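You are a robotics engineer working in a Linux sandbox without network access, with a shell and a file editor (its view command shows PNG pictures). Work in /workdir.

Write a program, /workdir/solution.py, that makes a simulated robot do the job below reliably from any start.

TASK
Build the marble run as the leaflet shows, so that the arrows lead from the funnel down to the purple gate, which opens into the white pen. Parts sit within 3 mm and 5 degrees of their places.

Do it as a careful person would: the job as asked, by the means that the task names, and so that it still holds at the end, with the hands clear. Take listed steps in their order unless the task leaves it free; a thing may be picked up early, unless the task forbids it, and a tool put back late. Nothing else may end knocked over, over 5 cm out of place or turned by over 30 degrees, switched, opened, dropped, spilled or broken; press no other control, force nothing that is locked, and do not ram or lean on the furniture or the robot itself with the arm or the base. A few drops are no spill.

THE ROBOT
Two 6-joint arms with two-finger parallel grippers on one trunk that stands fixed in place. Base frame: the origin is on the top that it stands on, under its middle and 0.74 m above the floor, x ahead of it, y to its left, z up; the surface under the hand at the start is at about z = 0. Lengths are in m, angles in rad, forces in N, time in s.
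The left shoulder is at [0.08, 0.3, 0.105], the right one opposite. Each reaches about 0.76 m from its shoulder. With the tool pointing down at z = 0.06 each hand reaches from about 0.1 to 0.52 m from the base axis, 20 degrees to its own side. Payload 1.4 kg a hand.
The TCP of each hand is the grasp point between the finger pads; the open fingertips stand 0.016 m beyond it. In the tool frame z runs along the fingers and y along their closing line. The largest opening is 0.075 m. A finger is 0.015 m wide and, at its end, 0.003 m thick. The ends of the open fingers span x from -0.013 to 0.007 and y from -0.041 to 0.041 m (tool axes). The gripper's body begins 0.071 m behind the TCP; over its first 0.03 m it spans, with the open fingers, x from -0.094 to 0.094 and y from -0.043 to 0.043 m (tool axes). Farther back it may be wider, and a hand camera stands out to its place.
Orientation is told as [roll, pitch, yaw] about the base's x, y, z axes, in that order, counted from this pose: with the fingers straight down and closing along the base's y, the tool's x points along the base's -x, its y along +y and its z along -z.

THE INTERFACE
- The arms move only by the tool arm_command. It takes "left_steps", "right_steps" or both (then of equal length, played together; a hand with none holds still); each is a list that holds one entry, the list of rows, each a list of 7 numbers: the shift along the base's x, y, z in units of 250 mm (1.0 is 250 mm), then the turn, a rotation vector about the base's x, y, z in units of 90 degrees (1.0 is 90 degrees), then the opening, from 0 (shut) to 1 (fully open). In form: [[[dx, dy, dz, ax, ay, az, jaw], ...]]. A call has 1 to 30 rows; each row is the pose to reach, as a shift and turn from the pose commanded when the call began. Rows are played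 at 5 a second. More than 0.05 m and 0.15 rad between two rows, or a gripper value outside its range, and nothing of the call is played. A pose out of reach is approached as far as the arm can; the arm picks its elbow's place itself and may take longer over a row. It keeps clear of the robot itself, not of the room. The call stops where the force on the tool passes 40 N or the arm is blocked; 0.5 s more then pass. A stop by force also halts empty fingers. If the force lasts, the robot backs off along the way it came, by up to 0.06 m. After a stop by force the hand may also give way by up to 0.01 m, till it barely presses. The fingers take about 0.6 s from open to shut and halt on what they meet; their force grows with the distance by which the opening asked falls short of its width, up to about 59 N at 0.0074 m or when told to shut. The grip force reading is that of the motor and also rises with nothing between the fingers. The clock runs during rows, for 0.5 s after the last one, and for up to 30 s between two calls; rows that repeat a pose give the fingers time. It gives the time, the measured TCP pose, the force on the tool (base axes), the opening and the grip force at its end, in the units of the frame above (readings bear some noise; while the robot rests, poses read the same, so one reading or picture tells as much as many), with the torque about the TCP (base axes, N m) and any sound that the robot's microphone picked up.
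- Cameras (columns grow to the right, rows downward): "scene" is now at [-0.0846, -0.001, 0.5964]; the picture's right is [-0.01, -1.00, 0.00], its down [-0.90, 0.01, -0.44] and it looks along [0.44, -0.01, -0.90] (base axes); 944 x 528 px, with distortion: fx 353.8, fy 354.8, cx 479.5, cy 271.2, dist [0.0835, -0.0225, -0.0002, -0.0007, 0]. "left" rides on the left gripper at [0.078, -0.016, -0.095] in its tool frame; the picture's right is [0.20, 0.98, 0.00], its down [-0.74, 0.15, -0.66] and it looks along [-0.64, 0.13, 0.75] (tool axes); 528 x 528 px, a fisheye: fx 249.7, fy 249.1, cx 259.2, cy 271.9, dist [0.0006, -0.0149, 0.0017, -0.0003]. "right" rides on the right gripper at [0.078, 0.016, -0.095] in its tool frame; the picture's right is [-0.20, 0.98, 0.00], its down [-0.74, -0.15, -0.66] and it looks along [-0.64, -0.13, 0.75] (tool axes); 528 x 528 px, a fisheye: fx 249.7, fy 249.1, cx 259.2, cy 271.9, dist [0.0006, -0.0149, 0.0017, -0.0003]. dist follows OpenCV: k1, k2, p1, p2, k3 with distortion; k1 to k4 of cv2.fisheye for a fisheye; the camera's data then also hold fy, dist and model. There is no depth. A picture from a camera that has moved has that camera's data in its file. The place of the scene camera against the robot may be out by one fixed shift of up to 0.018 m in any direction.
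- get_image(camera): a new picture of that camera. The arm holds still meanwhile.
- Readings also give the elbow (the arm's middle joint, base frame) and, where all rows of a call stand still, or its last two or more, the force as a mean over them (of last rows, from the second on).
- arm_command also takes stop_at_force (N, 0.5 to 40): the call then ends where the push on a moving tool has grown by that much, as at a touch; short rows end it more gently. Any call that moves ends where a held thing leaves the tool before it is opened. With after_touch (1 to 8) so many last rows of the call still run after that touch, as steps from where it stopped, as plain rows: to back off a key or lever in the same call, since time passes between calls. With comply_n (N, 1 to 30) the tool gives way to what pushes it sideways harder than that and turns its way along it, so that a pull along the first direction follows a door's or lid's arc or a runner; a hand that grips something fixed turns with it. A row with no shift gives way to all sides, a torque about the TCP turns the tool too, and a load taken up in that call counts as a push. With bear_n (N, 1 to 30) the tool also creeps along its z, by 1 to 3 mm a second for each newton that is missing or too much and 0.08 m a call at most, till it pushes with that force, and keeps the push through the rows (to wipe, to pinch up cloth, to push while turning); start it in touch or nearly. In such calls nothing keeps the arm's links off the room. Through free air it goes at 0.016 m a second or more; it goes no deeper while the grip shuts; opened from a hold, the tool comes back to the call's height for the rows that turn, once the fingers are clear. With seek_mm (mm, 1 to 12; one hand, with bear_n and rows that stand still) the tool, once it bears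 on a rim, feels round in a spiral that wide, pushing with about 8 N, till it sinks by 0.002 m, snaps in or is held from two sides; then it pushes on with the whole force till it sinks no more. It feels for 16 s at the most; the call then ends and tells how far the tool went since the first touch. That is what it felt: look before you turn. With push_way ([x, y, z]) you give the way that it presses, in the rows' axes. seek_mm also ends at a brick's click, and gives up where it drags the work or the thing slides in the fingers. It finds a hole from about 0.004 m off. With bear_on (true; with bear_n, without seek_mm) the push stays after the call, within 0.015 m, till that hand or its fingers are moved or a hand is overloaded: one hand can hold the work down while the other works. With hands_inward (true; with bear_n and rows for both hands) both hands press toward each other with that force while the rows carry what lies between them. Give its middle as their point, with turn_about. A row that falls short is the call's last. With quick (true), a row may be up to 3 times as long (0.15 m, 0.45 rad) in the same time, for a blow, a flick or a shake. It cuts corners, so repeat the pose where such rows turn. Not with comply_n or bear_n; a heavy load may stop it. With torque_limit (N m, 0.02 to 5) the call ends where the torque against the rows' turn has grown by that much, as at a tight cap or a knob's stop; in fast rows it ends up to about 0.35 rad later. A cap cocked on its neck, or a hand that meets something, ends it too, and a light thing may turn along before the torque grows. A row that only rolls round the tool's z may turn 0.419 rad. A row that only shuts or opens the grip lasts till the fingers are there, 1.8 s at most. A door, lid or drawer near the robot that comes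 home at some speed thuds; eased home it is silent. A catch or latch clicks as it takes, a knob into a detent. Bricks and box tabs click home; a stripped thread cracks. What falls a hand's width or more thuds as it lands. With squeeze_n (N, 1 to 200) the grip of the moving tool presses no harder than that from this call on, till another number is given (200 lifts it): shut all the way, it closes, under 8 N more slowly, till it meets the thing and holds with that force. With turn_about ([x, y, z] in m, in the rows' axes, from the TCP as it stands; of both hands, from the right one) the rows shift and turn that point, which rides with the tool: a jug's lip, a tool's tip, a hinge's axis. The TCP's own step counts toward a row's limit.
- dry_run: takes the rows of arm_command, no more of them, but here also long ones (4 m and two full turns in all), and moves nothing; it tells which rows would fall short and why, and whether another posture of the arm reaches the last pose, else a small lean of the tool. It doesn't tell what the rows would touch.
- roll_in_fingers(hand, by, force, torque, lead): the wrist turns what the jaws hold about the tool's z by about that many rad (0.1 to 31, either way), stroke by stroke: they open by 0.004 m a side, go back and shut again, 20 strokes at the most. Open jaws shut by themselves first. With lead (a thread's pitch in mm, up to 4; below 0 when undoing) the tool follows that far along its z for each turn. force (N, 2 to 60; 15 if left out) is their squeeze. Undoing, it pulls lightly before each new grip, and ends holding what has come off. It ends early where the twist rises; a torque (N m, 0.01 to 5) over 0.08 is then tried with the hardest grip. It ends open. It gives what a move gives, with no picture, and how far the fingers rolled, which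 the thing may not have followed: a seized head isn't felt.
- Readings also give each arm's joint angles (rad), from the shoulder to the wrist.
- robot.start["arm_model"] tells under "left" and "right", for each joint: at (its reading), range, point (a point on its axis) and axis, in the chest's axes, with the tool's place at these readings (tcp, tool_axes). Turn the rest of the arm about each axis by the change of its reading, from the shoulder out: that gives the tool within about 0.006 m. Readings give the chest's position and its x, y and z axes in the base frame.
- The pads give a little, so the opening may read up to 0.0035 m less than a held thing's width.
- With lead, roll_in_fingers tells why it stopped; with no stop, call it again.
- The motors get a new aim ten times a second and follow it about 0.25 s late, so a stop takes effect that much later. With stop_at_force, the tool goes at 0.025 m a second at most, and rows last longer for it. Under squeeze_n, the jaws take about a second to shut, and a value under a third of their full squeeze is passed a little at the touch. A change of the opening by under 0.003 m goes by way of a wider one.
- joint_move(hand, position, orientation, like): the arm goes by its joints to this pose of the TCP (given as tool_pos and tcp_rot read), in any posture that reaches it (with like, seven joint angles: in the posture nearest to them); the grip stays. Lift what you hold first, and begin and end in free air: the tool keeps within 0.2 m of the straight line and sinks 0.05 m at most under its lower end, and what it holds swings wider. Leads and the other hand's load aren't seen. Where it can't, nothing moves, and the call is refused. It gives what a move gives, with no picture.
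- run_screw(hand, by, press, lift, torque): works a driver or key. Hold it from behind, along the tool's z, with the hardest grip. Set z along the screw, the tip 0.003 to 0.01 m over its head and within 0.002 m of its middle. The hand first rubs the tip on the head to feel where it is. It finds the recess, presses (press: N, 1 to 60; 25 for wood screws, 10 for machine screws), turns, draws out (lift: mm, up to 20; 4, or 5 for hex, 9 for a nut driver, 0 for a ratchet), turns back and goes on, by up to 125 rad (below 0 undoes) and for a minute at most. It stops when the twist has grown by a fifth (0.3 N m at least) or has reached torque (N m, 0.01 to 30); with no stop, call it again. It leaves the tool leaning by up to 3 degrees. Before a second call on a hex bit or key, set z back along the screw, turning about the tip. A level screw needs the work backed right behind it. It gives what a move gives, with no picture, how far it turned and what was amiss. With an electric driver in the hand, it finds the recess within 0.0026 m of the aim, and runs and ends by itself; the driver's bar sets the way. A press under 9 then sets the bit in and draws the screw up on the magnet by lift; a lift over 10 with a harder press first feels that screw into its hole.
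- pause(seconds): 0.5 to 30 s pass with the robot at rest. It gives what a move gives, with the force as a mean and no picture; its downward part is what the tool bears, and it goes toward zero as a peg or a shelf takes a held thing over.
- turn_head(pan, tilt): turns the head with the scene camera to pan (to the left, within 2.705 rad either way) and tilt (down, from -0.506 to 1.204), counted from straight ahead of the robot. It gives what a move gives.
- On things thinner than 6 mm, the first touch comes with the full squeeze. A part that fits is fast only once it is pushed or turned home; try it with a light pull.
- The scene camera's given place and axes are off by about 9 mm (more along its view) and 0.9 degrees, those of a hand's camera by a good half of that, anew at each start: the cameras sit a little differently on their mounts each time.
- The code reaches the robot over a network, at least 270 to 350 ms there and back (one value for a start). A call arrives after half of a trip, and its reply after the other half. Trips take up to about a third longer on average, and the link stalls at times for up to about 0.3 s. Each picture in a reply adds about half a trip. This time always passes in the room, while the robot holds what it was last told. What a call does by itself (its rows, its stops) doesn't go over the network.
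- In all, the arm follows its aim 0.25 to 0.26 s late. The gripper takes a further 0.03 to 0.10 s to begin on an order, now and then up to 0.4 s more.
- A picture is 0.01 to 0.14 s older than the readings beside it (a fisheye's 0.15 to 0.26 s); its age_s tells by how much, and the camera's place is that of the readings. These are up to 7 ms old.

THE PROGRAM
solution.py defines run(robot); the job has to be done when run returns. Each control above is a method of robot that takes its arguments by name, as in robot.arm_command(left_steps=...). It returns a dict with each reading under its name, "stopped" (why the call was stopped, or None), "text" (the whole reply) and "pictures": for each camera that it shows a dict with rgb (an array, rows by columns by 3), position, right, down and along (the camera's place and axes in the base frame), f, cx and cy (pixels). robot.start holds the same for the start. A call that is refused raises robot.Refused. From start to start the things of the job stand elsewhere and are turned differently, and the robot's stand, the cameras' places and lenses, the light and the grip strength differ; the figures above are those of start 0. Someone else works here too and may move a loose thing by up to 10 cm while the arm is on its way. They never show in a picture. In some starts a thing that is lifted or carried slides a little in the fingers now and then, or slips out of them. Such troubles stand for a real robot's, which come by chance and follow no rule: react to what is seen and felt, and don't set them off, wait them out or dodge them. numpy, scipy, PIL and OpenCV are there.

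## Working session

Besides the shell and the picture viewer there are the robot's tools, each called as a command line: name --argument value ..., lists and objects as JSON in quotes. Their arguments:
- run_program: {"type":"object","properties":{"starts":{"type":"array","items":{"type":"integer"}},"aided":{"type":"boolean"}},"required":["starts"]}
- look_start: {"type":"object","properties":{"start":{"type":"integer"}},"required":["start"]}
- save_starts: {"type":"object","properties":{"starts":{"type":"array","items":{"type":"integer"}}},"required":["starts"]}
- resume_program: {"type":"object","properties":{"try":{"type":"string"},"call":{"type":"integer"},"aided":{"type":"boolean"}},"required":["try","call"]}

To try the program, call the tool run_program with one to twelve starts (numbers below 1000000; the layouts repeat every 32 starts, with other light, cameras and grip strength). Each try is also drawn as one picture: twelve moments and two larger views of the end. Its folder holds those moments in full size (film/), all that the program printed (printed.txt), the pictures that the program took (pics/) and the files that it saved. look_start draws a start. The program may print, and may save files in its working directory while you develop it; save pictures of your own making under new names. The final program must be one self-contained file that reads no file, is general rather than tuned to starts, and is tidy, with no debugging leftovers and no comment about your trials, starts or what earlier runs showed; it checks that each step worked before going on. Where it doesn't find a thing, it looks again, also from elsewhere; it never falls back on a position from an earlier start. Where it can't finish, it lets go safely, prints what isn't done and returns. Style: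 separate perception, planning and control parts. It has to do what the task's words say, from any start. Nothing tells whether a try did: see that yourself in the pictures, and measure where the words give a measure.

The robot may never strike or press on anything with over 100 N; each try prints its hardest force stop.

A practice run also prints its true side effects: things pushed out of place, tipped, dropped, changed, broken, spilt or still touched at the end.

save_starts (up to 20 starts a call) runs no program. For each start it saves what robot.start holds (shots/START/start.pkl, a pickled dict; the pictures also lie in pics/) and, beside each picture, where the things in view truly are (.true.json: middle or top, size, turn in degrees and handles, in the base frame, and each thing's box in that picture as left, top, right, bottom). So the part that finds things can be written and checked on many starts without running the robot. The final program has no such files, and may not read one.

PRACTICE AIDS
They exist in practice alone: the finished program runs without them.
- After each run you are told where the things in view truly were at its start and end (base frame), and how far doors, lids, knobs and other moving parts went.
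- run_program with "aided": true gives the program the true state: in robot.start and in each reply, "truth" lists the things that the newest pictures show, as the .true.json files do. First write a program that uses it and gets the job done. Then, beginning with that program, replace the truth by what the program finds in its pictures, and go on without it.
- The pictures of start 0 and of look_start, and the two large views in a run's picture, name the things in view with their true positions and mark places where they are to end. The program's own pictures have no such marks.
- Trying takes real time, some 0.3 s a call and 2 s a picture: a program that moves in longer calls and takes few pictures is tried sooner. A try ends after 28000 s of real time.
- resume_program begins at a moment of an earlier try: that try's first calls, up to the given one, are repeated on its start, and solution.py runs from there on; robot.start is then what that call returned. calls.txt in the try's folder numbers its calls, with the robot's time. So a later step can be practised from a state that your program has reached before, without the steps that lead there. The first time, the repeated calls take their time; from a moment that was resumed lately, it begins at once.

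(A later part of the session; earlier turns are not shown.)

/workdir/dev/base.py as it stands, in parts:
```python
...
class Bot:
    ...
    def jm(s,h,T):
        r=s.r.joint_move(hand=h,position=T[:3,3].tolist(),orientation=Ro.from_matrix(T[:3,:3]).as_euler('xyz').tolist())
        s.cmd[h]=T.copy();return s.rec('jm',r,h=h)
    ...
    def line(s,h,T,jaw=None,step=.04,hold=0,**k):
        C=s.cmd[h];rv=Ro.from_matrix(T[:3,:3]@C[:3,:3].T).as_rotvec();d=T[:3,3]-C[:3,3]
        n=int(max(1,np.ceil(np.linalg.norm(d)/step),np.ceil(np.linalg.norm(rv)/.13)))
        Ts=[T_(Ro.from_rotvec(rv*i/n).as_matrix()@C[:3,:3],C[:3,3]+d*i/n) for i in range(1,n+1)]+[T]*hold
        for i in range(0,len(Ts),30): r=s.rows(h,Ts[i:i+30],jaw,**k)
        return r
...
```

View /workdir/v/z.jpg

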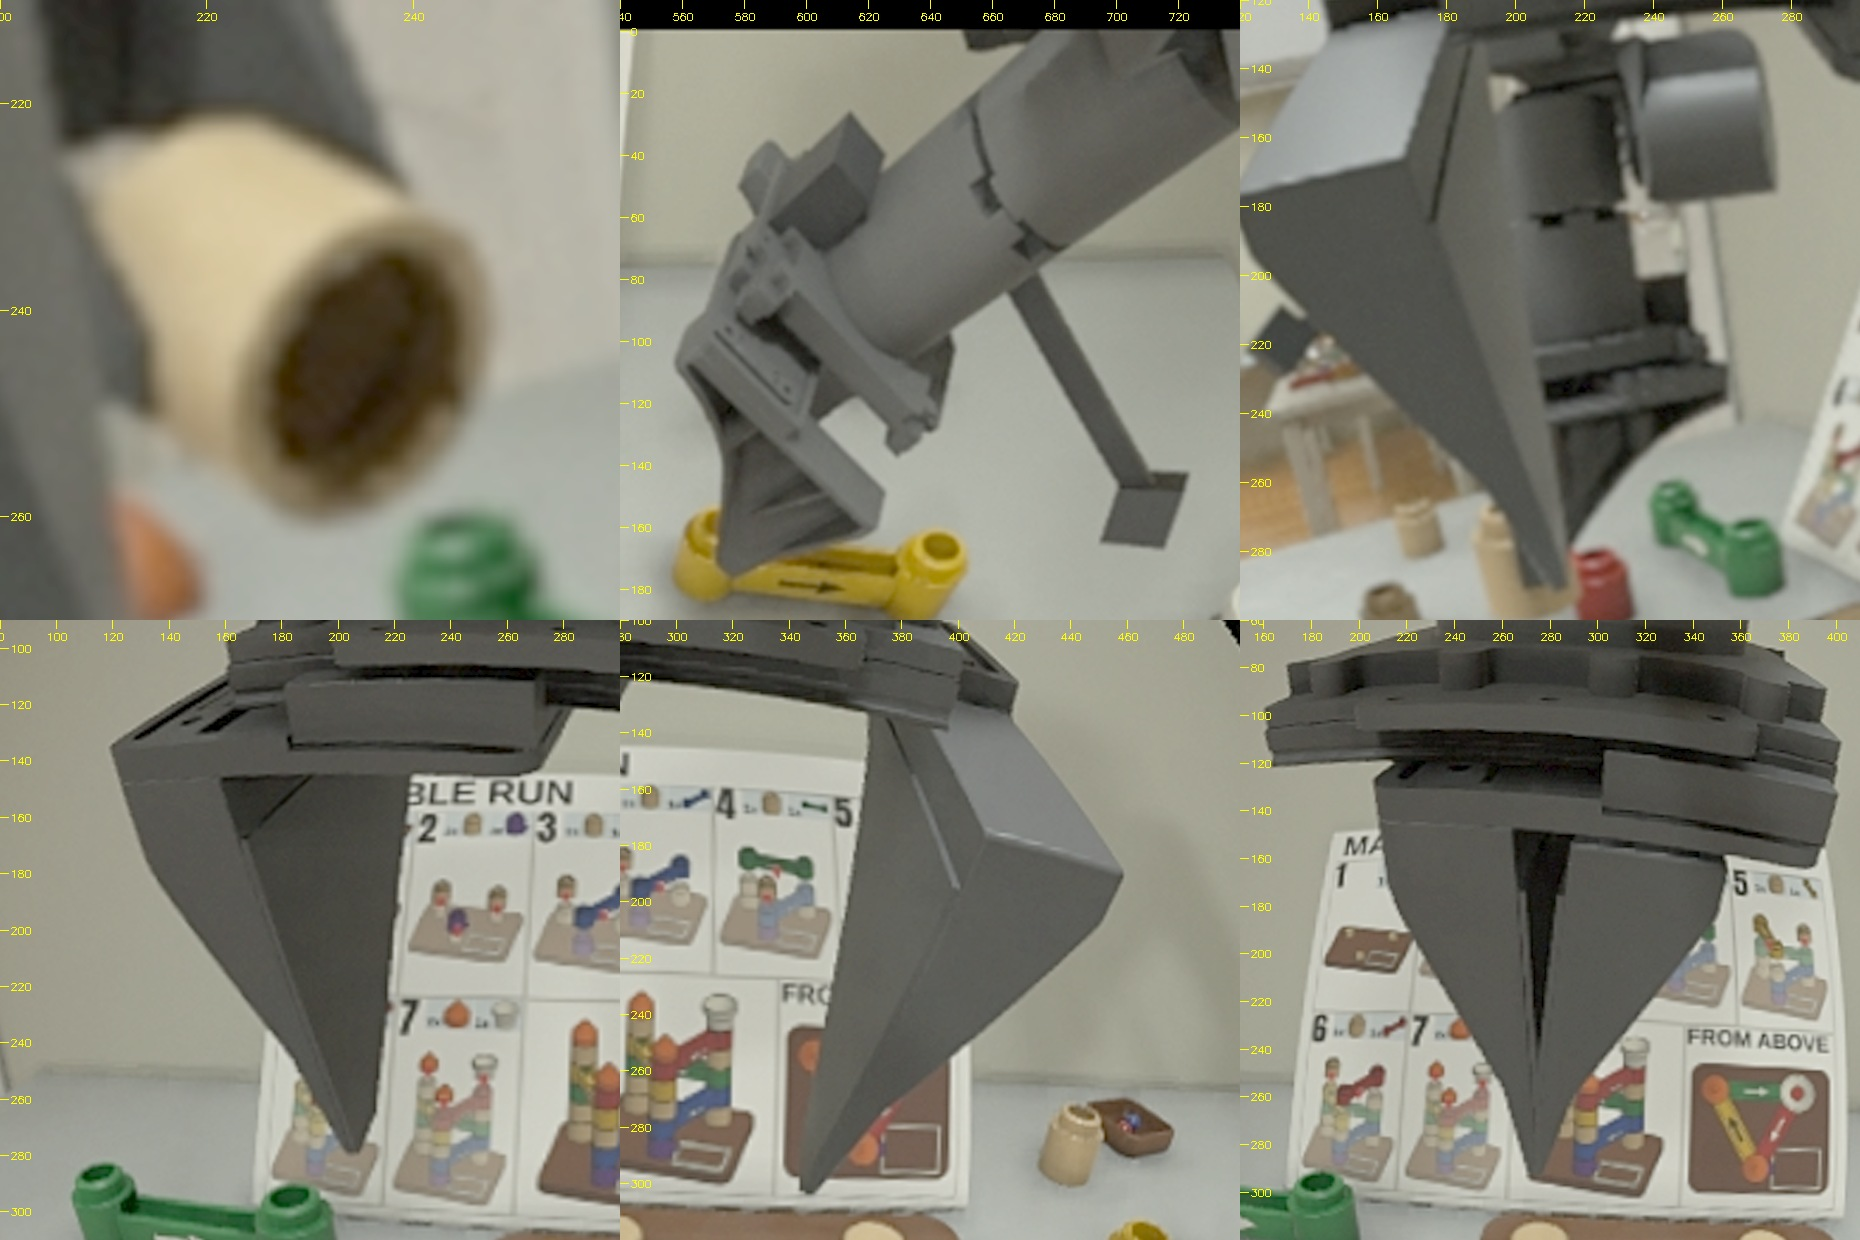

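```bash
cd /workdir; cat > dev/tri.py <<'E'
import numpy as np,cv2
np.set_printoptions(precision=1,suppress=True)
K=np.array([[249.7,0,259.2],[0,249.1,271.9],[0,0,1]]);D=np.array([0.0006,-0.0149,0.0017,-0.0003])
def cam(s):
    r=np.array([.2028*s,.9792,0]);a=np.array([-.6433,.1332*s,.7539]);return np.array([.0778,-.0162*s,-.0954]),np.c_[r,np.cross(a,r),a]
def ray(p,s=1):
    n=cv2.fisheye.undistortPoints(np.array([[[527.-p[0],527.-p[1]]]]),K,D)[0,0];o,R=cam(s);d=R@[n[0],n[1],1];return o,d/np.linalg.norm(d)
def plane(p,y):
    o,d=ray(p);return (o+d*(y-o[1])/d[1])*1e3
def tri(p,q,sh):
    o,d=ray(p);o2,d2=ray(q);o2=o2+[0,sh,0];t=np.linalg.lstsq(np.c_[d,-d2],o2-o,rcond=None)[0];return (o+d*t[0])*1e3,(o2+d2*t[1])*1e3
for p in[(205,279),(167,167),(213,262),(222,190),(226,145)]:print('+in',p,plane(p,.0375))
for p in[(347,303),(401,196),(345,285),(357,215),(368,132)]:print('-in',p,plane(p,-.0375))
for p,q in[((205,279),(273,294)),((131,172),(217,185)),((124,147),(208,148)),((119,135),(207,129)),((272,143),(396,163)),((183,111),(302,115))]:print('+',tri(p,q,.0375))
for p,q in[((347,303),(275,294)),((452,207),(350,195)),((459,190),(354,162)),((409,176),(290,152))]:print('-',tri(p,q,-.0375))
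E
python3 dev/tri.py
python3 - <<'E'
import pickle,numpy as np,cv2
out=[]
for c in('left','right'):
    ims=np.array([pickle.load(open(f'/workdir/shots/{s}/start.pkl','rb'))['pictures'][c]['rgb'] for s in range(32)]).astype(float)
    m=ims.mean(0)[::-1,::-1,::-1];out.append(cv2.resize((255*(m/255)**.6).astype(np.uint8)[0:360,60:480],None,fx=2,fy=2))
cv2.imwrite('/workdir/v/z.jpg',np.hstack(out))
E
```

```text
+in (205, 279) [ 2.7 37.5 23.2]
+in (167, 167) [  6.2  37.5 -53.3]
+in (213, 262) [-11.4  37.5  24. ]
+in (222, 190) [-42.   37.5  -9.6]
+in (226, 145) [-56.5  37.5 -33.9]
-in (347, 303) [ 24.2 -37.5 -10.9]
-in (401, 196) [ 28.6 -37.5 -66. ]
-in (345, 285) [ 12.2 -37.5  -6.5]
-in (357, 215) [ -8.  -37.5 -30.2]
-in (368, 132) [-27.  -37.5 -61.5]
+ (array([ 9.8, 32.4, 12. ]), array([10.8, 32.5, 12.6]))
+ (array([ 12.1,  51. , -54.5]), array([ 14.2,  51.3, -51.7]))
+ (array([  6.8,  55.9, -63.2]), array([  7.4,  55.9, -61.9]))
+ (array([  8.6,  54.8, -69.4]), array([  8.6,  54.8, -69.3]))
+ (array([  9. ,  -3.2, -65.5]), array([  9. ,  -3.2, -65.4]))
+ (array([  6.2,  26.2, -75.1]), array([  6.4,  26.2, -74.4]))
- (array([  9.3, -43.4,  12.7]), array([ 10.2, -43.5,  13.3]))
- (array([ 10.2, -65.7, -55.7]), array([ 12.2, -66. , -52.8]))
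- (array([  9.9, -65.3, -62.7]), array([  9.7, -65.4, -63.1]))
- (array([  9.1, -46.1, -62.2]), array([  8.8, -46.2, -62.9]))
```

View /workdir/v/z.jpg

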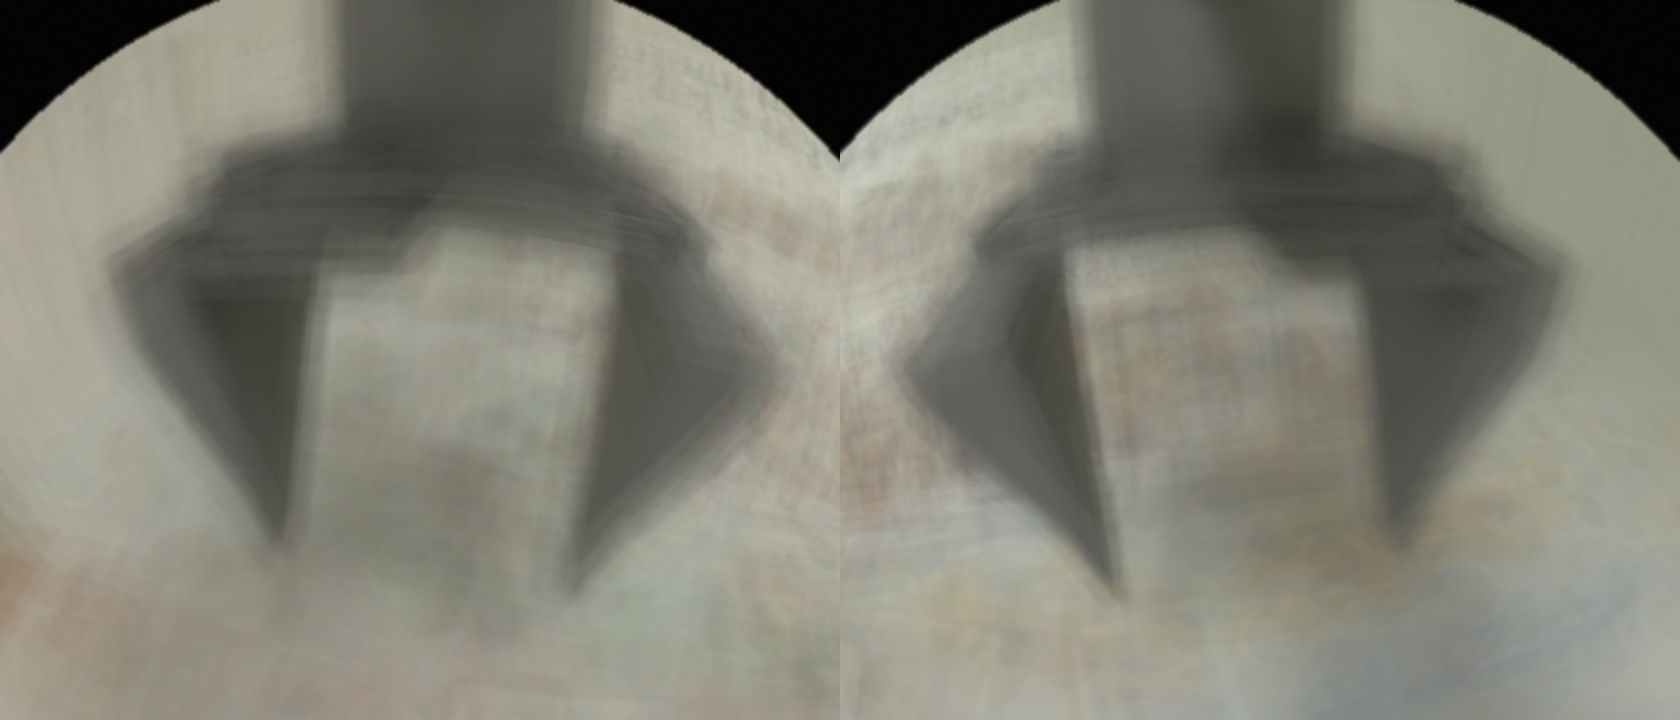

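```bash
mkdir -p /workdir/dev/src; cd /workdir/dev; cat > src/00_head.py <<'E'
"""Builds the marble run of the leaflet with two soft arms and three cameras.

The file has five parts: geometry and models (the kit, the arms), perception (fits those models
to pictures), planning (grasps, hand-overs, paths), control (arm motion) and the job itself.
Lengths are in m and angles in rad; poses are 4 x 4 matrices in the base frame.
"""
import itertools
from dataclasses import dataclass, field

import cv2
import numpy as np
from scipy.spatial import ConvexHull
from scipy.spatial.transform import Rotation

MM = 1e-3
DEG = np.pi / 180
UP = np.array([0.0, 0.0, 1.0])
HANDS = ("left", "right")
SIDE = {"left": 1.0, "right": -1.0}


# ======================================================================================
# Geometry
# ======================================================================================

def axis_turn(axis, angle):
    """Rotation matrices about the x (0), y (1) or z (2) axis; angle may be an array."""
    angle = np.asarray(angle, float)
    i, j = (axis + 1) % 3, (axis + 2) % 3
    out = np.zeros(angle.shape + (3, 3))
    out[..., axis, axis] = 1
    out[..., i, i] = out[..., j, j] = np.cos(angle)
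    out[..., j, i] = np.sin(angle)
    out[..., i, j] = -out[..., j, i]
    return out


def frame(turn=np.eye(3), place=(0, 0, 0)):
    """Poses from rotation matrices and positions, which broadcast against each other."""
    turn, place = np.asarray(turn, float), np.asarray(place, float)
    out = np.zeros(np.broadcast_shapes(turn.shape[:-2], place.shape[:-1]) + (4, 4))
    out[..., :3, :3], out[..., :3, 3], out[..., 3, 3] = turn, place, 1
    return out


def upright(x, y, z=0.0, yaw=0.0):
    return frame(axis_turn(2, yaw), np.stack(np.broadcast_arrays(x, y, z), -1))


def inverse(pose):
    turn = np.swapaxes(pose[..., :3, :3], -1, -2)
    return frame(turn, -(turn @ pose[..., :3, 3:])[..., 0])


def carry(pose, points):
    """Points (n x 3) given in the axes of one or many poses, in the outer frame."""
    return points @ np.swapaxes(pose[..., :3, :3], -1, -2) + pose[..., None, :3, 3]


def shifted(pose, shift):
    return frame(pose[..., :3, :3], pose[..., :3, 3] + shift)


def twist_pose(twist):
    """The pose of a shift and a rotation vector, given as six numbers."""
    return frame(Rotation.from_rotvec(twist[3:]).as_matrix(), twist[:3])


def pose_twist(pose):
    return np.r_[pose[:3, 3], Rotation.from_matrix(pose[:3, :3]).as_rotvec()]


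def pose_step(start, end):
    """Shift and rotation vector, in base axes, that lead from one pose to another."""
    return np.r_[end[:3, 3] - start[:3, 3], Rotation.from_matrix(end[:3, :3] @ start[:3, :3].T).as_rotvec()]


def stepped(pose, step):
    return frame(Rotation.from_rotvec(step[3:]).as_matrix() @ pose[:3, :3], pose[:3, 3] + step[:3])


def yaw_of(pose):
    return np.arctan2(pose[..., 1, 0], pose[..., 0, 0])


def lean_of(pose):
    return np.arccos(np.clip(pose[..., 2, 2], -1, 1))


def wrap(angle):
    return (angle + np.pi) % (2 * np.pi) - np.pi


def length(vectors):
    return np.sqrt((vectors * vectors).sum(-1))


def unit(vectors):
    return vectors / np.maximum(length(vectors), 1e-12)[..., None]


def ramp(value, low, high):
    """0 at low, 1 at high and clipped beyond; low may be the larger one."""
    return np.clip((value - low) / (high - low), 0, 1)


E
cat > src/10_shape.py <<'E'
# ======================================================================================
# Models: shapes
# ======================================================================================

COLOURS = ("none", "red", "orange", "brown", "tan", "yellow", "green", "blue", "purple",
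           "white", "cream", "black", "hole")
COLOUR = {name: index for index, name in enumerate(COLOURS)}
EDGE_SPACING = 1.5 * MM


class Shape:
    """A union of upright truncated cones and convex hulls, each of one colour.

    cones: (colour, x, y, z0, z1, r0, r1); hulls: (colour, corners).
    """

    def __init__(self, cones=(), hulls=()):
        self.cones = np.array([cone[1:] for cone in cones], float).reshape(-1, 6)
        self.colours = np.array([COLOUR[solid[0]] for solid in (*cones, *hulls)])
        rings = sorted({(x, y, z, r) for x, y, z0, z1, r0, r1 in self.cones for z, r in ((z0, r0), (z1, r1))})
        edges = [self._ring(*ring) for ring in rings]
        self.planes = []
        for _, corners in hulls:
            planes, creases = self._hull(np.array(corners, float))
            self.planes.append(planes)
            edges += [self._line(*crease) for crease in creases]
        self.points, self.tangents = (np.concatenate(column) for column in zip(*edges))
        self.middle = (self.points.min(0) + self.points.max(0)) / 2
        self.reach = length(self.points - self.middle).max() + MM

    @staticmethod
    def _ring(x, y, z, radius):
        angle = np.linspace(0, 2 * np.pi, max(6, int(2 * np.pi * radius / EDGE_SPACING)), endpoint=False)
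        cos, sin, zero = np.cos(angle), np.sin(angle), 0 * angle
        return np.c_[x + radius * cos, y + radius * sin, z + zero], np.c_[-sin, cos, zero]

    @staticmethod
    def _line(start, end):
        count = max(1, int(length(end - start) / EDGE_SPACING))
        along = (np.arange(count)[:, None] + 0.5) / count
        return start + along * (end - start), np.tile(unit(end - start), (count, 1))

    @staticmethod
    def _hull(corners):
        hull = ConvexHull(corners)
        creases = [corners[np.delete(face, k)] for i, face in enumerate(hull.simplices)
                   for k, j in enumerate(hull.neighbors[i])
                   if i < j and hull.equations[i, :3] @ hull.equations[j, :3] < 0.9999]
        return np.unique(hull.equations.round(8), axis=0), creases

    def edges(self, eye):
        """Points and tangents of all edges, with the cones' flanks as seen from eye."""
        edges = [(self.points, self.tangents)]
        for x, y, z0, z1, r0, r1 in self.cones:
            cos = (r0 + (r1 - r0) * (eye[2] - z0) / (z1 - z0)) / max(np.hypot(eye[0] - x, eye[1] - y), 1e-6)
            if abs(cos) < 1 and z1 - z0 > MM:
                for angle in np.arctan2(eye[1] - y, eye[0] - x) + np.arccos(cos) * np.array([-1, 1]):
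                    out = np.array([np.cos(angle), np.sin(angle), 0])
                    edges.append(self._line(np.array([x, y, z0]) + r0 * out, np.array([x, y, z1]) + r1 * out))
        return (np.concatenate(column) for column in zip(*edges))

    def cast(self, eye, rays):
        """Distance to, and colour of, what unit rays from eye meet first (inf if nothing)."""
        with np.errstate(divide="ignore", invalid="ignore"):
            hits = np.column_stack([self._cast_cones(eye, rays)]
                                   + [self._cast_hull(planes, eye, rays) for planes in self.planes])
        return hits.min(1), self.colours[hits.argmin(1)]

    def _cast_cones(self, eye, rays):
        x, y, z0, z1, r0, r1 = self.cones.T
        ex, ey, (dx, dy, dz) = eye[0] - x, eye[1] - y, rays.T[:, :, None]
        slope = (r1 - r0) / (z1 - z0)
        radius = r0 + slope * (eye[2] - z0)
        a = dx * dx + dy * dy - (slope * dz) ** 2
        b = ex * dx + ey * dy - radius * slope * dz
        root = np.sqrt(b * b - a * (ex * ex + ey * ey - radius * radius))
        first = np.full(a.shape, np.inf)
        for t in ((-b - root) / a, (-b + root) / a):
            z = eye[2] + t * dz
            first = np.where((t > 0) & (t < first) & (z >= z0) & (z <= z1), t, first)
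        for z, r in ((z0, r0), (z1, r1)):
            t = (z - eye[2]) / dz
            first = np.where((t > 0) & (t < first) & ((ex + t * dx) ** 2 + (ey + t * dy) ** 2 <= r * r), t, first)
        return first

    @staticmethod
    def _cast_hull(planes, eye, rays):
        rate = rays @ planes[:, :3].T + 1e-12
        t = -(planes[:, :3] @ eye + planes[:, 3]) / rate
        enter, leave = np.where(rate < 0, t, -np.inf).max(1), np.where(rate > 0, t, np.inf).min(1)
        return np.where((enter < leave) & (enter > 0), enter, np.inf)


def box(colour, xs, ys, zs):
    return colour, np.array(list(itertools.product(xs, ys, zs))) * MM


def lathe(colour, profile, x=0.0, y=0.0):
    """Cones of a turned body; profile lists (height, radius) upward, in mm."""
    return [(colour, *(MM * np.array([x, y, z0, z1, r0, r1])))
            for (z0, r0), (z1, r1) in zip(profile, profile[1:]) if z1 > z0]


E
cat > src/30_picture.py <<'E'
# ======================================================================================
# Perception: pictures
# ======================================================================================

# Hue in degrees (rising, then falling flank) and saturation (rising, then falling flank).
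COLOUR_RANGE = {
    "red": (-20, -10, 10, 14, 0.25, 0.40, 2.0, 3.0),
    "orange": (10, 14, 25, 28, 0.52, 0.64, 2.0, 3.0),
    "brown": (8, 13, 26, 30, 0.16, 0.27, 0.66, 0.76),
    "tan": (25, 29, 38, 41, 0.22, 0.33, 0.80, 1.10),
    "yellow": (35, 39, 50, 58, 0.42, 0.58, 2.0, 3.0),
    "green": (80, 100, 150, 170, 0.18, 0.32, 2.0, 3.0),
    "blue": (195, 210, 240, 249, 0.18, 0.32, 2.0, 3.0),
    "purple": (243, 252, 285, 300, 0.18, 0.32, 2.0, 3.0),
}
FISHEYE_RIM = 1.05


def likeness(colour, rgb):
    """How well white-balanced values (the table is 1) match a named colour, from 0 to 1."""
    hsv = cv2.cvtColor(np.ascontiguousarray(rgb, np.float32).reshape(-1, 1, 3), cv2.COLOR_RGB2HSV)
    hue, saturation, value = np.moveaxis(hsv.reshape(rgb.shape), -1, 0)
    if colour in COLOUR_RANGE:
        h0, h1, h2, h3, s0, s1, s2, s3 = COLOUR_RANGE[colour]
        hue = (hue + 40) % 360 - 40
        return (ramp(hue, h0, h1) * ramp(hue, h3, h2) * ramp(saturation, s0, s1) * ramp(saturation, s3, s2)
                * ramp(value, 0.04, 0.10))
    if colour == "black":
        return ramp(value, 0.75, 0.55) * ramp(saturation * value, 0.22, 0.12)
    return ramp(saturation, 0.42, 0.26) * ramp(value, 0.25, 0.45)


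class Picture:
    """A white-balanced picture with its lens; pose is the camera's pose as reported."""

    def __init__(self, data, white):
        self.rgb = data["rgb"].astype(np.float32) / np.float32(white)
        self.height, self.width = self.rgb.shape[:2]
        self.focal = np.array([data["f"], data["fy"]])
        self.centre = np.array([data["cx"], data["cy"]])
        self.dist = np.asarray(data["dist"], float)
        self.fisheye = data["model"] == "fisheye"
        axes = np.column_stack([data["right"], data["down"], data["along"]])
        self.pose = frame(Rotation.from_matrix(axes).as_matrix(), data["position"])
        self._maps = {}

    def project(self, points):
        """Pixels of points given in the camera's axes."""
        x, y, z = np.moveaxis(points, -1, 0)
        if self.fisheye:
            rho = np.hypot(x, y) + 1e-12
            theta = np.arctan2(rho, z)
            scale = theta * np.polyval(np.r_[self.dist[::-1], 1], theta * theta) / rho
            x, y = x * scale, y * scale
        else:
            k1, k2, p1, p2, k3 = self.dist
            x, y = x / np.maximum(z, 1e-3), y / np.maximum(z, 1e-3)
            r2 = np.minimum(x * x + y * y, 3.2)
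            scale = 1 + r2 * (k1 + r2 * (k2 + r2 * k3))
            x, y = (x * scale + 2 * p1 * x * y + p2 * (r2 + 2 * x * x),
                    y * scale + 2 * p2 * x * y + p1 * (r2 + 2 * y * y))
        return np.stack([x, y], -1) * self.focal + self.centre

    def slopes(self, points):
        """Derivatives (n x 2 x 3) of the pixels by the points."""
        steps = 1e-6 * np.eye(3)
        return np.swapaxes(self.project(points[:, None] + steps) - self.project(points)[:, None], 1, 2) / 1e-6

    def shows(self, points, margin=3):
        pixels = self.project(points)
        inside = (pixels > margin).all(-1) & (pixels < np.array([self.width, self.height]) - 1 - margin).all(-1)
        rim = FISHEYE_RIM - margin / self.focal[0] if self.fisheye else 1.1
        return inside & (points[..., 2] > np.cos(rim) * length(points))

    def sample(self, pixels, layer=None):
        """The picture, or a layer of its size, at pixels (any shape, then 2)."""
        layer = self.rgb if layer is None else layer
        flat = pixels.reshape(-1, 2).astype(np.float32)
        rows = np.pad(flat, ((0, -len(flat) % 1024 or 1024), (0, 0))).reshape(-1, 1024, 2)
        values = cv2.remap(layer, rows, None, cv2.INTER_LINEAR, borderMode=cv2.BORDER_REPLICATE)
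        return values.reshape(-1, *layer.shape[2:])[:len(flat)].reshape(pixels.shape[:-1] + layer.shape[2:])

    def colour_map(self, colour):
        if colour not in self._maps:
            self._maps[colour] = likeness(colour, cv2.GaussianBlur(self.rgb, (0, 0), 0.7)).astype(np.float32)
        return self._maps[colour]


def grey_of(rgb):
    """The colour of the brighter grey areas of a picture, which are mostly the table."""
    values = rgb[::3, ::3].reshape(-1, 3).astype(float)
    top = values.max(1)
    values = values[(top - values.min(1) < 0.25 * top) & (top > 0.45 * np.percentile(top, 90))]
    low, high = np.percentile(values.sum(1), [50, 90])
    return np.median(values[(values.sum(1) >= low) & (values.sum(1) <= high)], 0)


def cast(bodies, rays):
    """Distance, colour and body index of what the rays of a camera meet first.

    bodies: (shape, pose in the camera's axes).
    """
    depth, colour, owner = np.full(len(rays), np.inf), np.zeros(len(rays), int), np.full(len(rays), -1)
    for index, (shape, pose) in enumerate(bodies):
        middle = pose[:3, :3] @ shape.middle + pose[:3, 3]
        along = rays @ middle
        near = np.flatnonzero((middle @ middle - along ** 2 < shape.reach ** 2) & (along > -shape.reach))
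        if len(near):
            distance, met = shape.cast(inverse(pose)[:3, 3], rays[near] @ pose[:3, :3])
            first = distance < depth[near]
            depth[near[first]], colour[near[first]], owner[near[first]] = distance[first], met[first], index
    return depth, colour, owner


@dataclass
class Outline:
    """Points on the colour borders that a set of bodies should show."""
    body: np.ndarray      # index of the body
    point: np.ndarray     # in that body's axes
    normal: np.ndarray    # in the picture, from the inner to the outer colour
    inner: np.ndarray
    outer: np.ndarray

    def __getitem__(self, keep):
        return Outline(*(column[keep] for column in vars(self).values()))

    def __len__(self):
        return len(self.body)

    def seen_from(self, poses):
        """The points in the camera's axes, for the bodies' poses in those axes."""
        poses = np.asarray(poses)[self.body]
        return np.einsum("nij,nj->ni", poses[:, :3, :3], self.point) + poses[:, :3, 3]


def outline(picture, bodies, wanted, spacing=3.0):
    """The visible colour borders of the wanted bodies, a point about every spacing pixels."""
    found = [(np.zeros(0, int), np.zeros((0, 3)), np.zeros((0, 3)), np.zeros((0, 3)))]
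    for index in wanted:
        shape, pose = bodies[index]
        eye = inverse(pose)[:3, 3]
        points, tangents = shape.edges(eye)
        share = np.minimum(1, EDGE_SPACING * picture.focal[0] / length(points - eye) / spacing)
        keep = np.diff(np.floor(np.cumsum(share)), prepend=0) > 0
        found.append((np.full(keep.sum(), index), points[keep], carry(pose, points[keep]),
                      tangents[keep] @ pose[:3, :3].T))
    body, point, spot, tangent = (np.concatenate(column) for column in zip(*found))
    keep = picture.shows(spot) & (length(np.cross(unit(spot), tangent)) > 0.2)
    keep[keep] = cast(bodies, unit(spot[keep]))[0] > length(spot[keep]) - 0.3 * MM
    body, point, spot, tangent = body[keep], point[keep], spot[keep], tangent[keep]
    across = unit(np.cross(spot, tangent))
    sides = np.concatenate([unit(unit(spot) + sign * 4e-4 * across) for sign in (-1, 1)])
    depth, colour, owner = (column.reshape(2, -1) for column in cast(bodies, sides))
    own = np.where(owner == body, np.abs(depth - length(spot)), np.inf)
    inner = np.where(own.max(0) < 3 * MM, colour.argmax(0), own.argmin(0))
    rows = np.arange(len(body))
    slopes = picture.slopes(spot)
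    along = unit(np.einsum("nij,nj->ni", slopes, tangent))
    normal = np.c_[-along[:, 1], along[:, 0]]
    normal *= (np.sign(np.einsum("ni,nij,nj->n", normal, slopes, across)) * (1 - 2 * inner))[:, None]
    result = Outline(body, point, normal, colour[inner, rows], colour[1 - inner, rows])
    return result[(own.min(0) < 6 * MM) & (result.inner != result.outer)]


def border_match(inner, outer, inside, outside):
    """How well the values on the two sides of a border suit the colours expected there."""
    brighter = (outside.sum(-1) - inside.sum(-1)) / (outside.sum(-1) + inside.sum(-1) + 0.05)
    if inner == "hole":
        return likeness(outer, outside) * ramp(brighter, 0.04, 0.16)
    if inner == "black":
        return likeness(inner, inside) * ramp(brighter, 0.05, 0.25)
    if inner in ("white", "cream") and outer in COLOUR_RANGE:
        return likeness(inner, inside) * likeness(outer, outside)
    if inner in ("white", "cream"):
        return likeness(inner, inside)
    own = likeness(inner, inside)
    return own * ramp(own - likeness(inner, outside), 0.1, 0.7)


def find_edges(picture, borders, pixels, span):
    """Looks span pixels along each normal; gives the offset of the edge and its quality."""
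    steps = np.arange(-span - 3, span + 4)
    profile = picture.sample(pixels[:, None] + steps[:, None] * borders.normal[:, None])
    grey = profile.mean(-1, keepdims=True)
    tones = np.concatenate([0.6 * grey, profile - grey], -1)
    change = length(tones[:, 2:] - tones[:, :-2])[:, 1:-1]
    before, here, after = change[:, :-2], change[:, 1:-1], change[:, 2:]
    contrast = here / (0.1 + grey[:, 1:-5, 0] + grey[:, 5:-1, 0])
    match = np.zeros(here.shape)
    for inner, outer in set(zip(borders.inner, borders.outer)):
        rows = (borders.inner == inner) & (borders.outer == outer)
        match[rows] = border_match(COLOURS[inner], COLOURS[outer], profile[rows, 1:-5], profile[rows, 5:-1])
    quality = match * ramp(contrast, 0.008, 0.04) * ((here >= before) & (here > after))
    rank = quality * np.sqrt(contrast) * np.exp(-0.5 * (steps[3:-3] / span) ** 2)
    rows, best = np.arange(len(pixels)), rank.argmax(1)
    before, here, after = before[rows, best], here[rows, best], after[rows, best]
    fine = 0.5 * (after - before) / np.maximum(2 * here - before - after, 1e-6)
    return best - span + np.clip(fine, -0.5, 0.5), quality[rows, best]


E
cat > calib.py <<'E'
import sys,json,pickle,time;sys.path.insert(0,'/workdir/dev')
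exec(''.join(open('/workdir/dev/src/'+f).read() for f in('00_head.py','10_shape.py','30_picture.py')))
np.set_printoptions(precision=2,suppress=True,linewidth=170)
P0=dict(R=22,H=40,rs=16.5,hs=47,rt=14.7,ht=49,rb=11.5,L=67.5,cw=13,c0=8,c1=33,
  roof_h=18,roof_r=2.,roof_t=41.5,fn_h0=22,fn_h1=33,fn_R=29.5,fn_H=42,fn_ri=26,
  bx=115,by=97.5,bh=22,bc=20,ax=-67.5,ay=60,Bx=67.5,By=60,cx=0,cy=-57,pr=16.5,ph=32,
  px0=25,px1=105,py0=-87,py1=-28,pt=3.5,pz=31,gx=29,gy=8,gz=12,gz1=15,gzi=17,
  fx=7,fz=16,ft=2.,fk_x=10,fk_y=21,fk_z=-52,fb_x=-5,fb_z=15,fc_x=-42,fc_z=-52)
def shapes(p):
    g=type('g',(),p)
    def tube(c,x=0): return lathe(c,[(0,g.R),(g.H,g.R),(g.H,g.rs),(g.hs,g.rs),(g.ht,g.rt)],x)+lathe('hole',[(g.ht-.1,g.rb),(g.ht+.02,g.rb)],x)
    S={'tower tube':Shape(tube('tan'))}
    for c in('red','green','blue','yellow'): S[c+' chute']=Shape(tube(c,-g.L)+tube(c,g.L),[box(c,(-52,52),(-g.cw,g.cw),(g.c0,g.c1))])
    S['purple gate']=Shape(tube('purple'),[('purple',MM*np.array([(x,y,z) for y in(-g.gy,g.gy) for x,z in((g.gx,g.gz),(g.gx,g.gz1),(18,g.gzi),(18,g.gzi-3))]))])
    S['tower roof']=Shape(lathe('orange',[(0,22),(g.roof_h,22),(g.roof_t,g.roof_r)]))
    S['marble funnel']=Shape(lathe('cream',[(0,22),(g.fn_h0,22),(g.fn_h1,g.fn_R),(g.fn_H,g.fn_R)])+lathe('hole',[(g.fn_H-.1,g.fn_ri),(g.fn_H+.02,g.fn_ri)]))
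    cones=[]
    for x,y in((g.ax,g.ay),(g.Bx,g.By),(g.cx,g.cy)): cones+=lathe('tan',[(g.bh,g.pr),(g.ph-2,g.pr),(g.ph,g.pr-1.8)],x,y)
    for sx in(-1,1):
        for sy in(-1,1): cones+=lathe('brown',[(0,g.bc),(g.bh,g.bc)],sx*(g.bx-g.bc),sy*(g.by-g.bc))
    z=(g.bh,g.pz)
    S['marble run board']=Shape(cones,[box('brown',(-g.bx,g.bx),(g.bc-g.by,g.by-g.bc),(0,g.bh)),box('brown',(g.bc-g.bx,g.bx-g.bc),(-g.by,g.by),(0,g.bh)),
       box('white',(g.px0,g.px1),(g.py0,g.py0+g.pt),z),box('white',(g.px0,g.px1),(g.py1-g.pt,g.py1),z),box('white',(g.px0,g.px0+g.pt),(g.py0,g.py1),z),box('white',(g.px1-g.pt,g.px1),(g.py0,g.py1),z)])
    for s in(1,-1):
        S[s]=Shape([],[('black',MM*np.array([(x,s*y,z) for x,y,z in[(g.fx,0,g.fz),(g.fx,g.ft,g.fz),(g.fb_x,0,g.fb_z),(g.fb_x,g.ft,g.fb_z),(g.fk_x,0,g.fk_z),(g.fk_x,g.fk_y,g.fk_z),(g.fc_x,0,g.fc_z),(g.fc_x,g.fk_y-4,g.fc_z)]]))])
    S['body']=Shape(lathe('black',[(-200,30),(-90,30)],-44),[box('black',(-80,10),(-62,62),(-92,-52))])
    return S
def truth_pose(t):
    T=upright(t['centre'][0],t['centre'][1],t['foot_top_z'][0],t['yaw']*DEG)
    return T@upright(-.0035,0) if t['name']=='purple gate' else T
def mount(h):
    s=SIDE[h];r=unit(np.array([.2028*s,.9792,0]));a=unit(np.array([-.6433,.1332*s,.7539]));return frame(Rotation.from_matrix(np.c_[r,np.cross(a,r),a]).as_matrix(),[.0778,-.0162*s,-.0954])
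def draw(pic,B,px,off,q,scale=2):
    im=cv2.resize(np.clip(pic.rgb[...,::-1]*170,0,255).astype(np.uint8),None,fx=scale,fy=scale,interpolation=cv2.INTER_CUBIC)
    for p,n,o,w in zip(px,B.normal,off,q):
        a=tuple(((p+.5)*scale*16-8).astype(int).tolist());b=tuple(((p+n*o+.5)*scale*16-8).astype(int).tolist())
        if w>.3: cv2.line(im,a,b,(255,255,0),1,cv2.LINE_AA,4)
        cv2.circle(im,a,10,(0,255,0) if w>.3 else (255,0,255),-1,cv2.LINE_AA,4)
    return im[::-1,::-1] if pic.fisheye else im
def grip(S,M,w):
    Mi=inverse(M);return [(S[1],Mi@upright(0,w/2)),(S[-1],Mi@upright(0,-w/2)),(S['body'],Mi)]
def fit_cam(pic,S,things,T,G,spans=(25,18,12,8,5,3,3)):
    T0=T.copy()
    for it,span in enumerate(spans):
        bodies=[(S[n],inverse(T)@X) for n,X in things]+G
        B=outline(pic,bodies,range(len(things)));X=B.seen_from([b[1] for b in bodies]);px=pic.project(X)
        off,q=find_edges(pic,B,px,span)
        n3=np.einsum('ni,nij->nj',B.normal,pic.slopes(X));J=-np.c_[n3,np.cross(X,n3)]
        d=np.zeros(6);Pi=np.diag([1/.01**2]*3+[1/.07**2]*3);cur=pose_twist(inverse(T0)@T)
        for k in range(8):
            r=off-J@d;w=q/(1+(r/(span/(1+k*.5)))**2)**2/(span/3)**2
            H=J.T@(J*w[:,None])+Pi;d=np.linalg.solve(H,J.T@(w*off)-Pi@cur)
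        T=T@twist_pose(d)
    return T,(B,px,off,q),np.linalg.inv(H)
if __name__=='__main__':
    S=shapes(P0);L=pickle.load(open('/workdir/runs/005_start0/log.pkl','rb'));out=[];data=[]
    things=[(t['name'],truth_pose(t)) for t in L[0]['r']['truth'] if t['name'] in S]
    for e in L:
        if e['kind']!='img' or e['cam']=='scene': continue
        h=e['cam'];pic=Picture(e['pic'],grey_of(e['pic']['rgb']));t=time.time()
        T,dbg,C=fit_cam(pic,S,things,pic.pose,grip(S,mount(h),.075))
        st=pose_step(pic.pose,T);g=dbg[3]>.3
        print(len(data),h,st[:3]*1e3,st[3:]/DEG,len(g),g.mean().round(2),np.median(np.abs(dbg[2][g])).round(2),round(time.time()-t,2))
        out.append(draw(pic,*dbg));data.append(dict(h=h,pic=e['pic'],T=T,read=e['read']))
    pickle.dump((things,data),open('/workdir/v/c5.pkl','wb'))
    cv2.imwrite('/workdir/v/z.jpg',np.vstack([np.hstack([out[i][200:950] for i in r]) for r in((2,6),(10,20))]))
E
python3 calib.py
```

```text
0 left [ 8.58 13.6   2.22] [ 0.77  0.8  -4.73] 1299 0.84 0.57 0.23
1 left [ 9.01 12.68  2.63] [ 0.28  1.02 -5.02] 1160 0.86 0.59 0.21
2 left [ 7.44 14.94 -0.62] [ 2.47 -0.08 -4.41] 1206 0.8 0.6 0.23
3 left [11.09 11.39  3.29] [-1.16  1.35 -4.71] 1170 0.88 0.51 0.2
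4 left [ 0.23 12.78  3.2 ] [-0.8   0.8  -4.86] 978 0.88 0.62 0.15
5 left [ 1.58 13.46  3.87] [-0.86  1.08 -4.53] 861 0.89 0.69 0.15
6 left [-0.95 13.04  0.97] [ 1.26  1.43 -4.28] 752 0.81 0.44 0.14
7 left [-11.19  -1.78   1.66] [-0.63  1.53 -4.99] 762 0.95 0.47 0.13
8 left [-5.21  8.94  0.5 ] [-0.94  1.41 -4.98] 300 0.92 0.26 0.09
9 left [ 4.54 13.03  2.04] [ 1.6   0.38 -4.73] 1027 0.81 0.64 0.18
10 left [ 7.2   8.86 10.79] [ 4.29  0.62 -3.65] 1040 0.71 0.55 0.21
11 left [12.87 10.46  4.03] [ 3.17  0.15 -4.35] 935 0.78 0.59 0.17
12 left [10.37  9.21  3.6 ] [ 4.05 -0.41 -3.94] 758 0.75 0.4 0.14
13 left [ 4.76 12.54 -1.64] [ 4.79  0.58 -3.8 ] 812 0.78 0.64 0.15
14 left [ 4.64 15.86  3.65] [ 3.8   2.61 -4.21] 501 0.79 0.73 0.12
15 left [ 1.07 13.02  0.12] [ 2.34  0.4  -4.47] 996 0.85 0.52 0.17
16 right [-7.12 10.89  4.71] [-0.46 -0.72 -3.2 ] 918 0.8 0.6 0.15
17 right [-6.71 10.94  5.1 ] [-0.48 -0.48 -3.27] 824 0.81 0.64 0.15
18 right [-9.19 11.81  0.51] [ 0.75 -0.22 -3.34] 729 0.79 0.6 0.14
19 right [-15.82  -6.33   7.13] [-0.85 -0.15 -3.36] 876 0.88 0.58 0.19
20 right [ 5.04 16.08  1.29] [-0.85 -0.2  -3.1 ] 279 0.85 0.13 0.08
21 right [ 5.16 14.77  2.02] [-0.58  0.07 -3.23] 284 0.85 0.12 0.08
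22 right [-4.43 10.48 -1.1 ] [ 1.34 -0.87  1.28] 259 0.83 0.21 0.07
23 right [-7.76 11.86  2.96] [-0.25 -0.83 -3.26] 1109 0.78 0.44 0.16
24 right [-15.65   4.37   0.81] [-1.05 -1.79 -3.13] 849 0.77 0.67 0.18
25 right [-15.39  -7.65   0.92] [ 0.18 -1.96 -2.99] 545 0.75 0.7 0.15
26 right [-16.37  -7.08   1.77] [ 0.08 -1.76 -4.  ] 487 0.8 0.63 0.14
27 right [-8.18 12.09 -4.36] [-1.37 -2.42 -2.84] 590 0.85 0.45 0.17
28 right [-4.06 15.36 -7.55] [-0.83 -3.02 -3.13] 791 0.81 0.65 0.19
29 right [-1.77 17.54 -5.33] [-3.45 -3.07 -2.74] 388 0.88 0.42 0.14
30 right [-18.67   5.11   0.87] [-0.84 -1.85 -2.91] 1127 0.76 0.68 0.19
31 right [ 1.3  -0.6  -1.86] [ 0.83 -1.41 -0.09] 139 0.73 0.17 0.06
```

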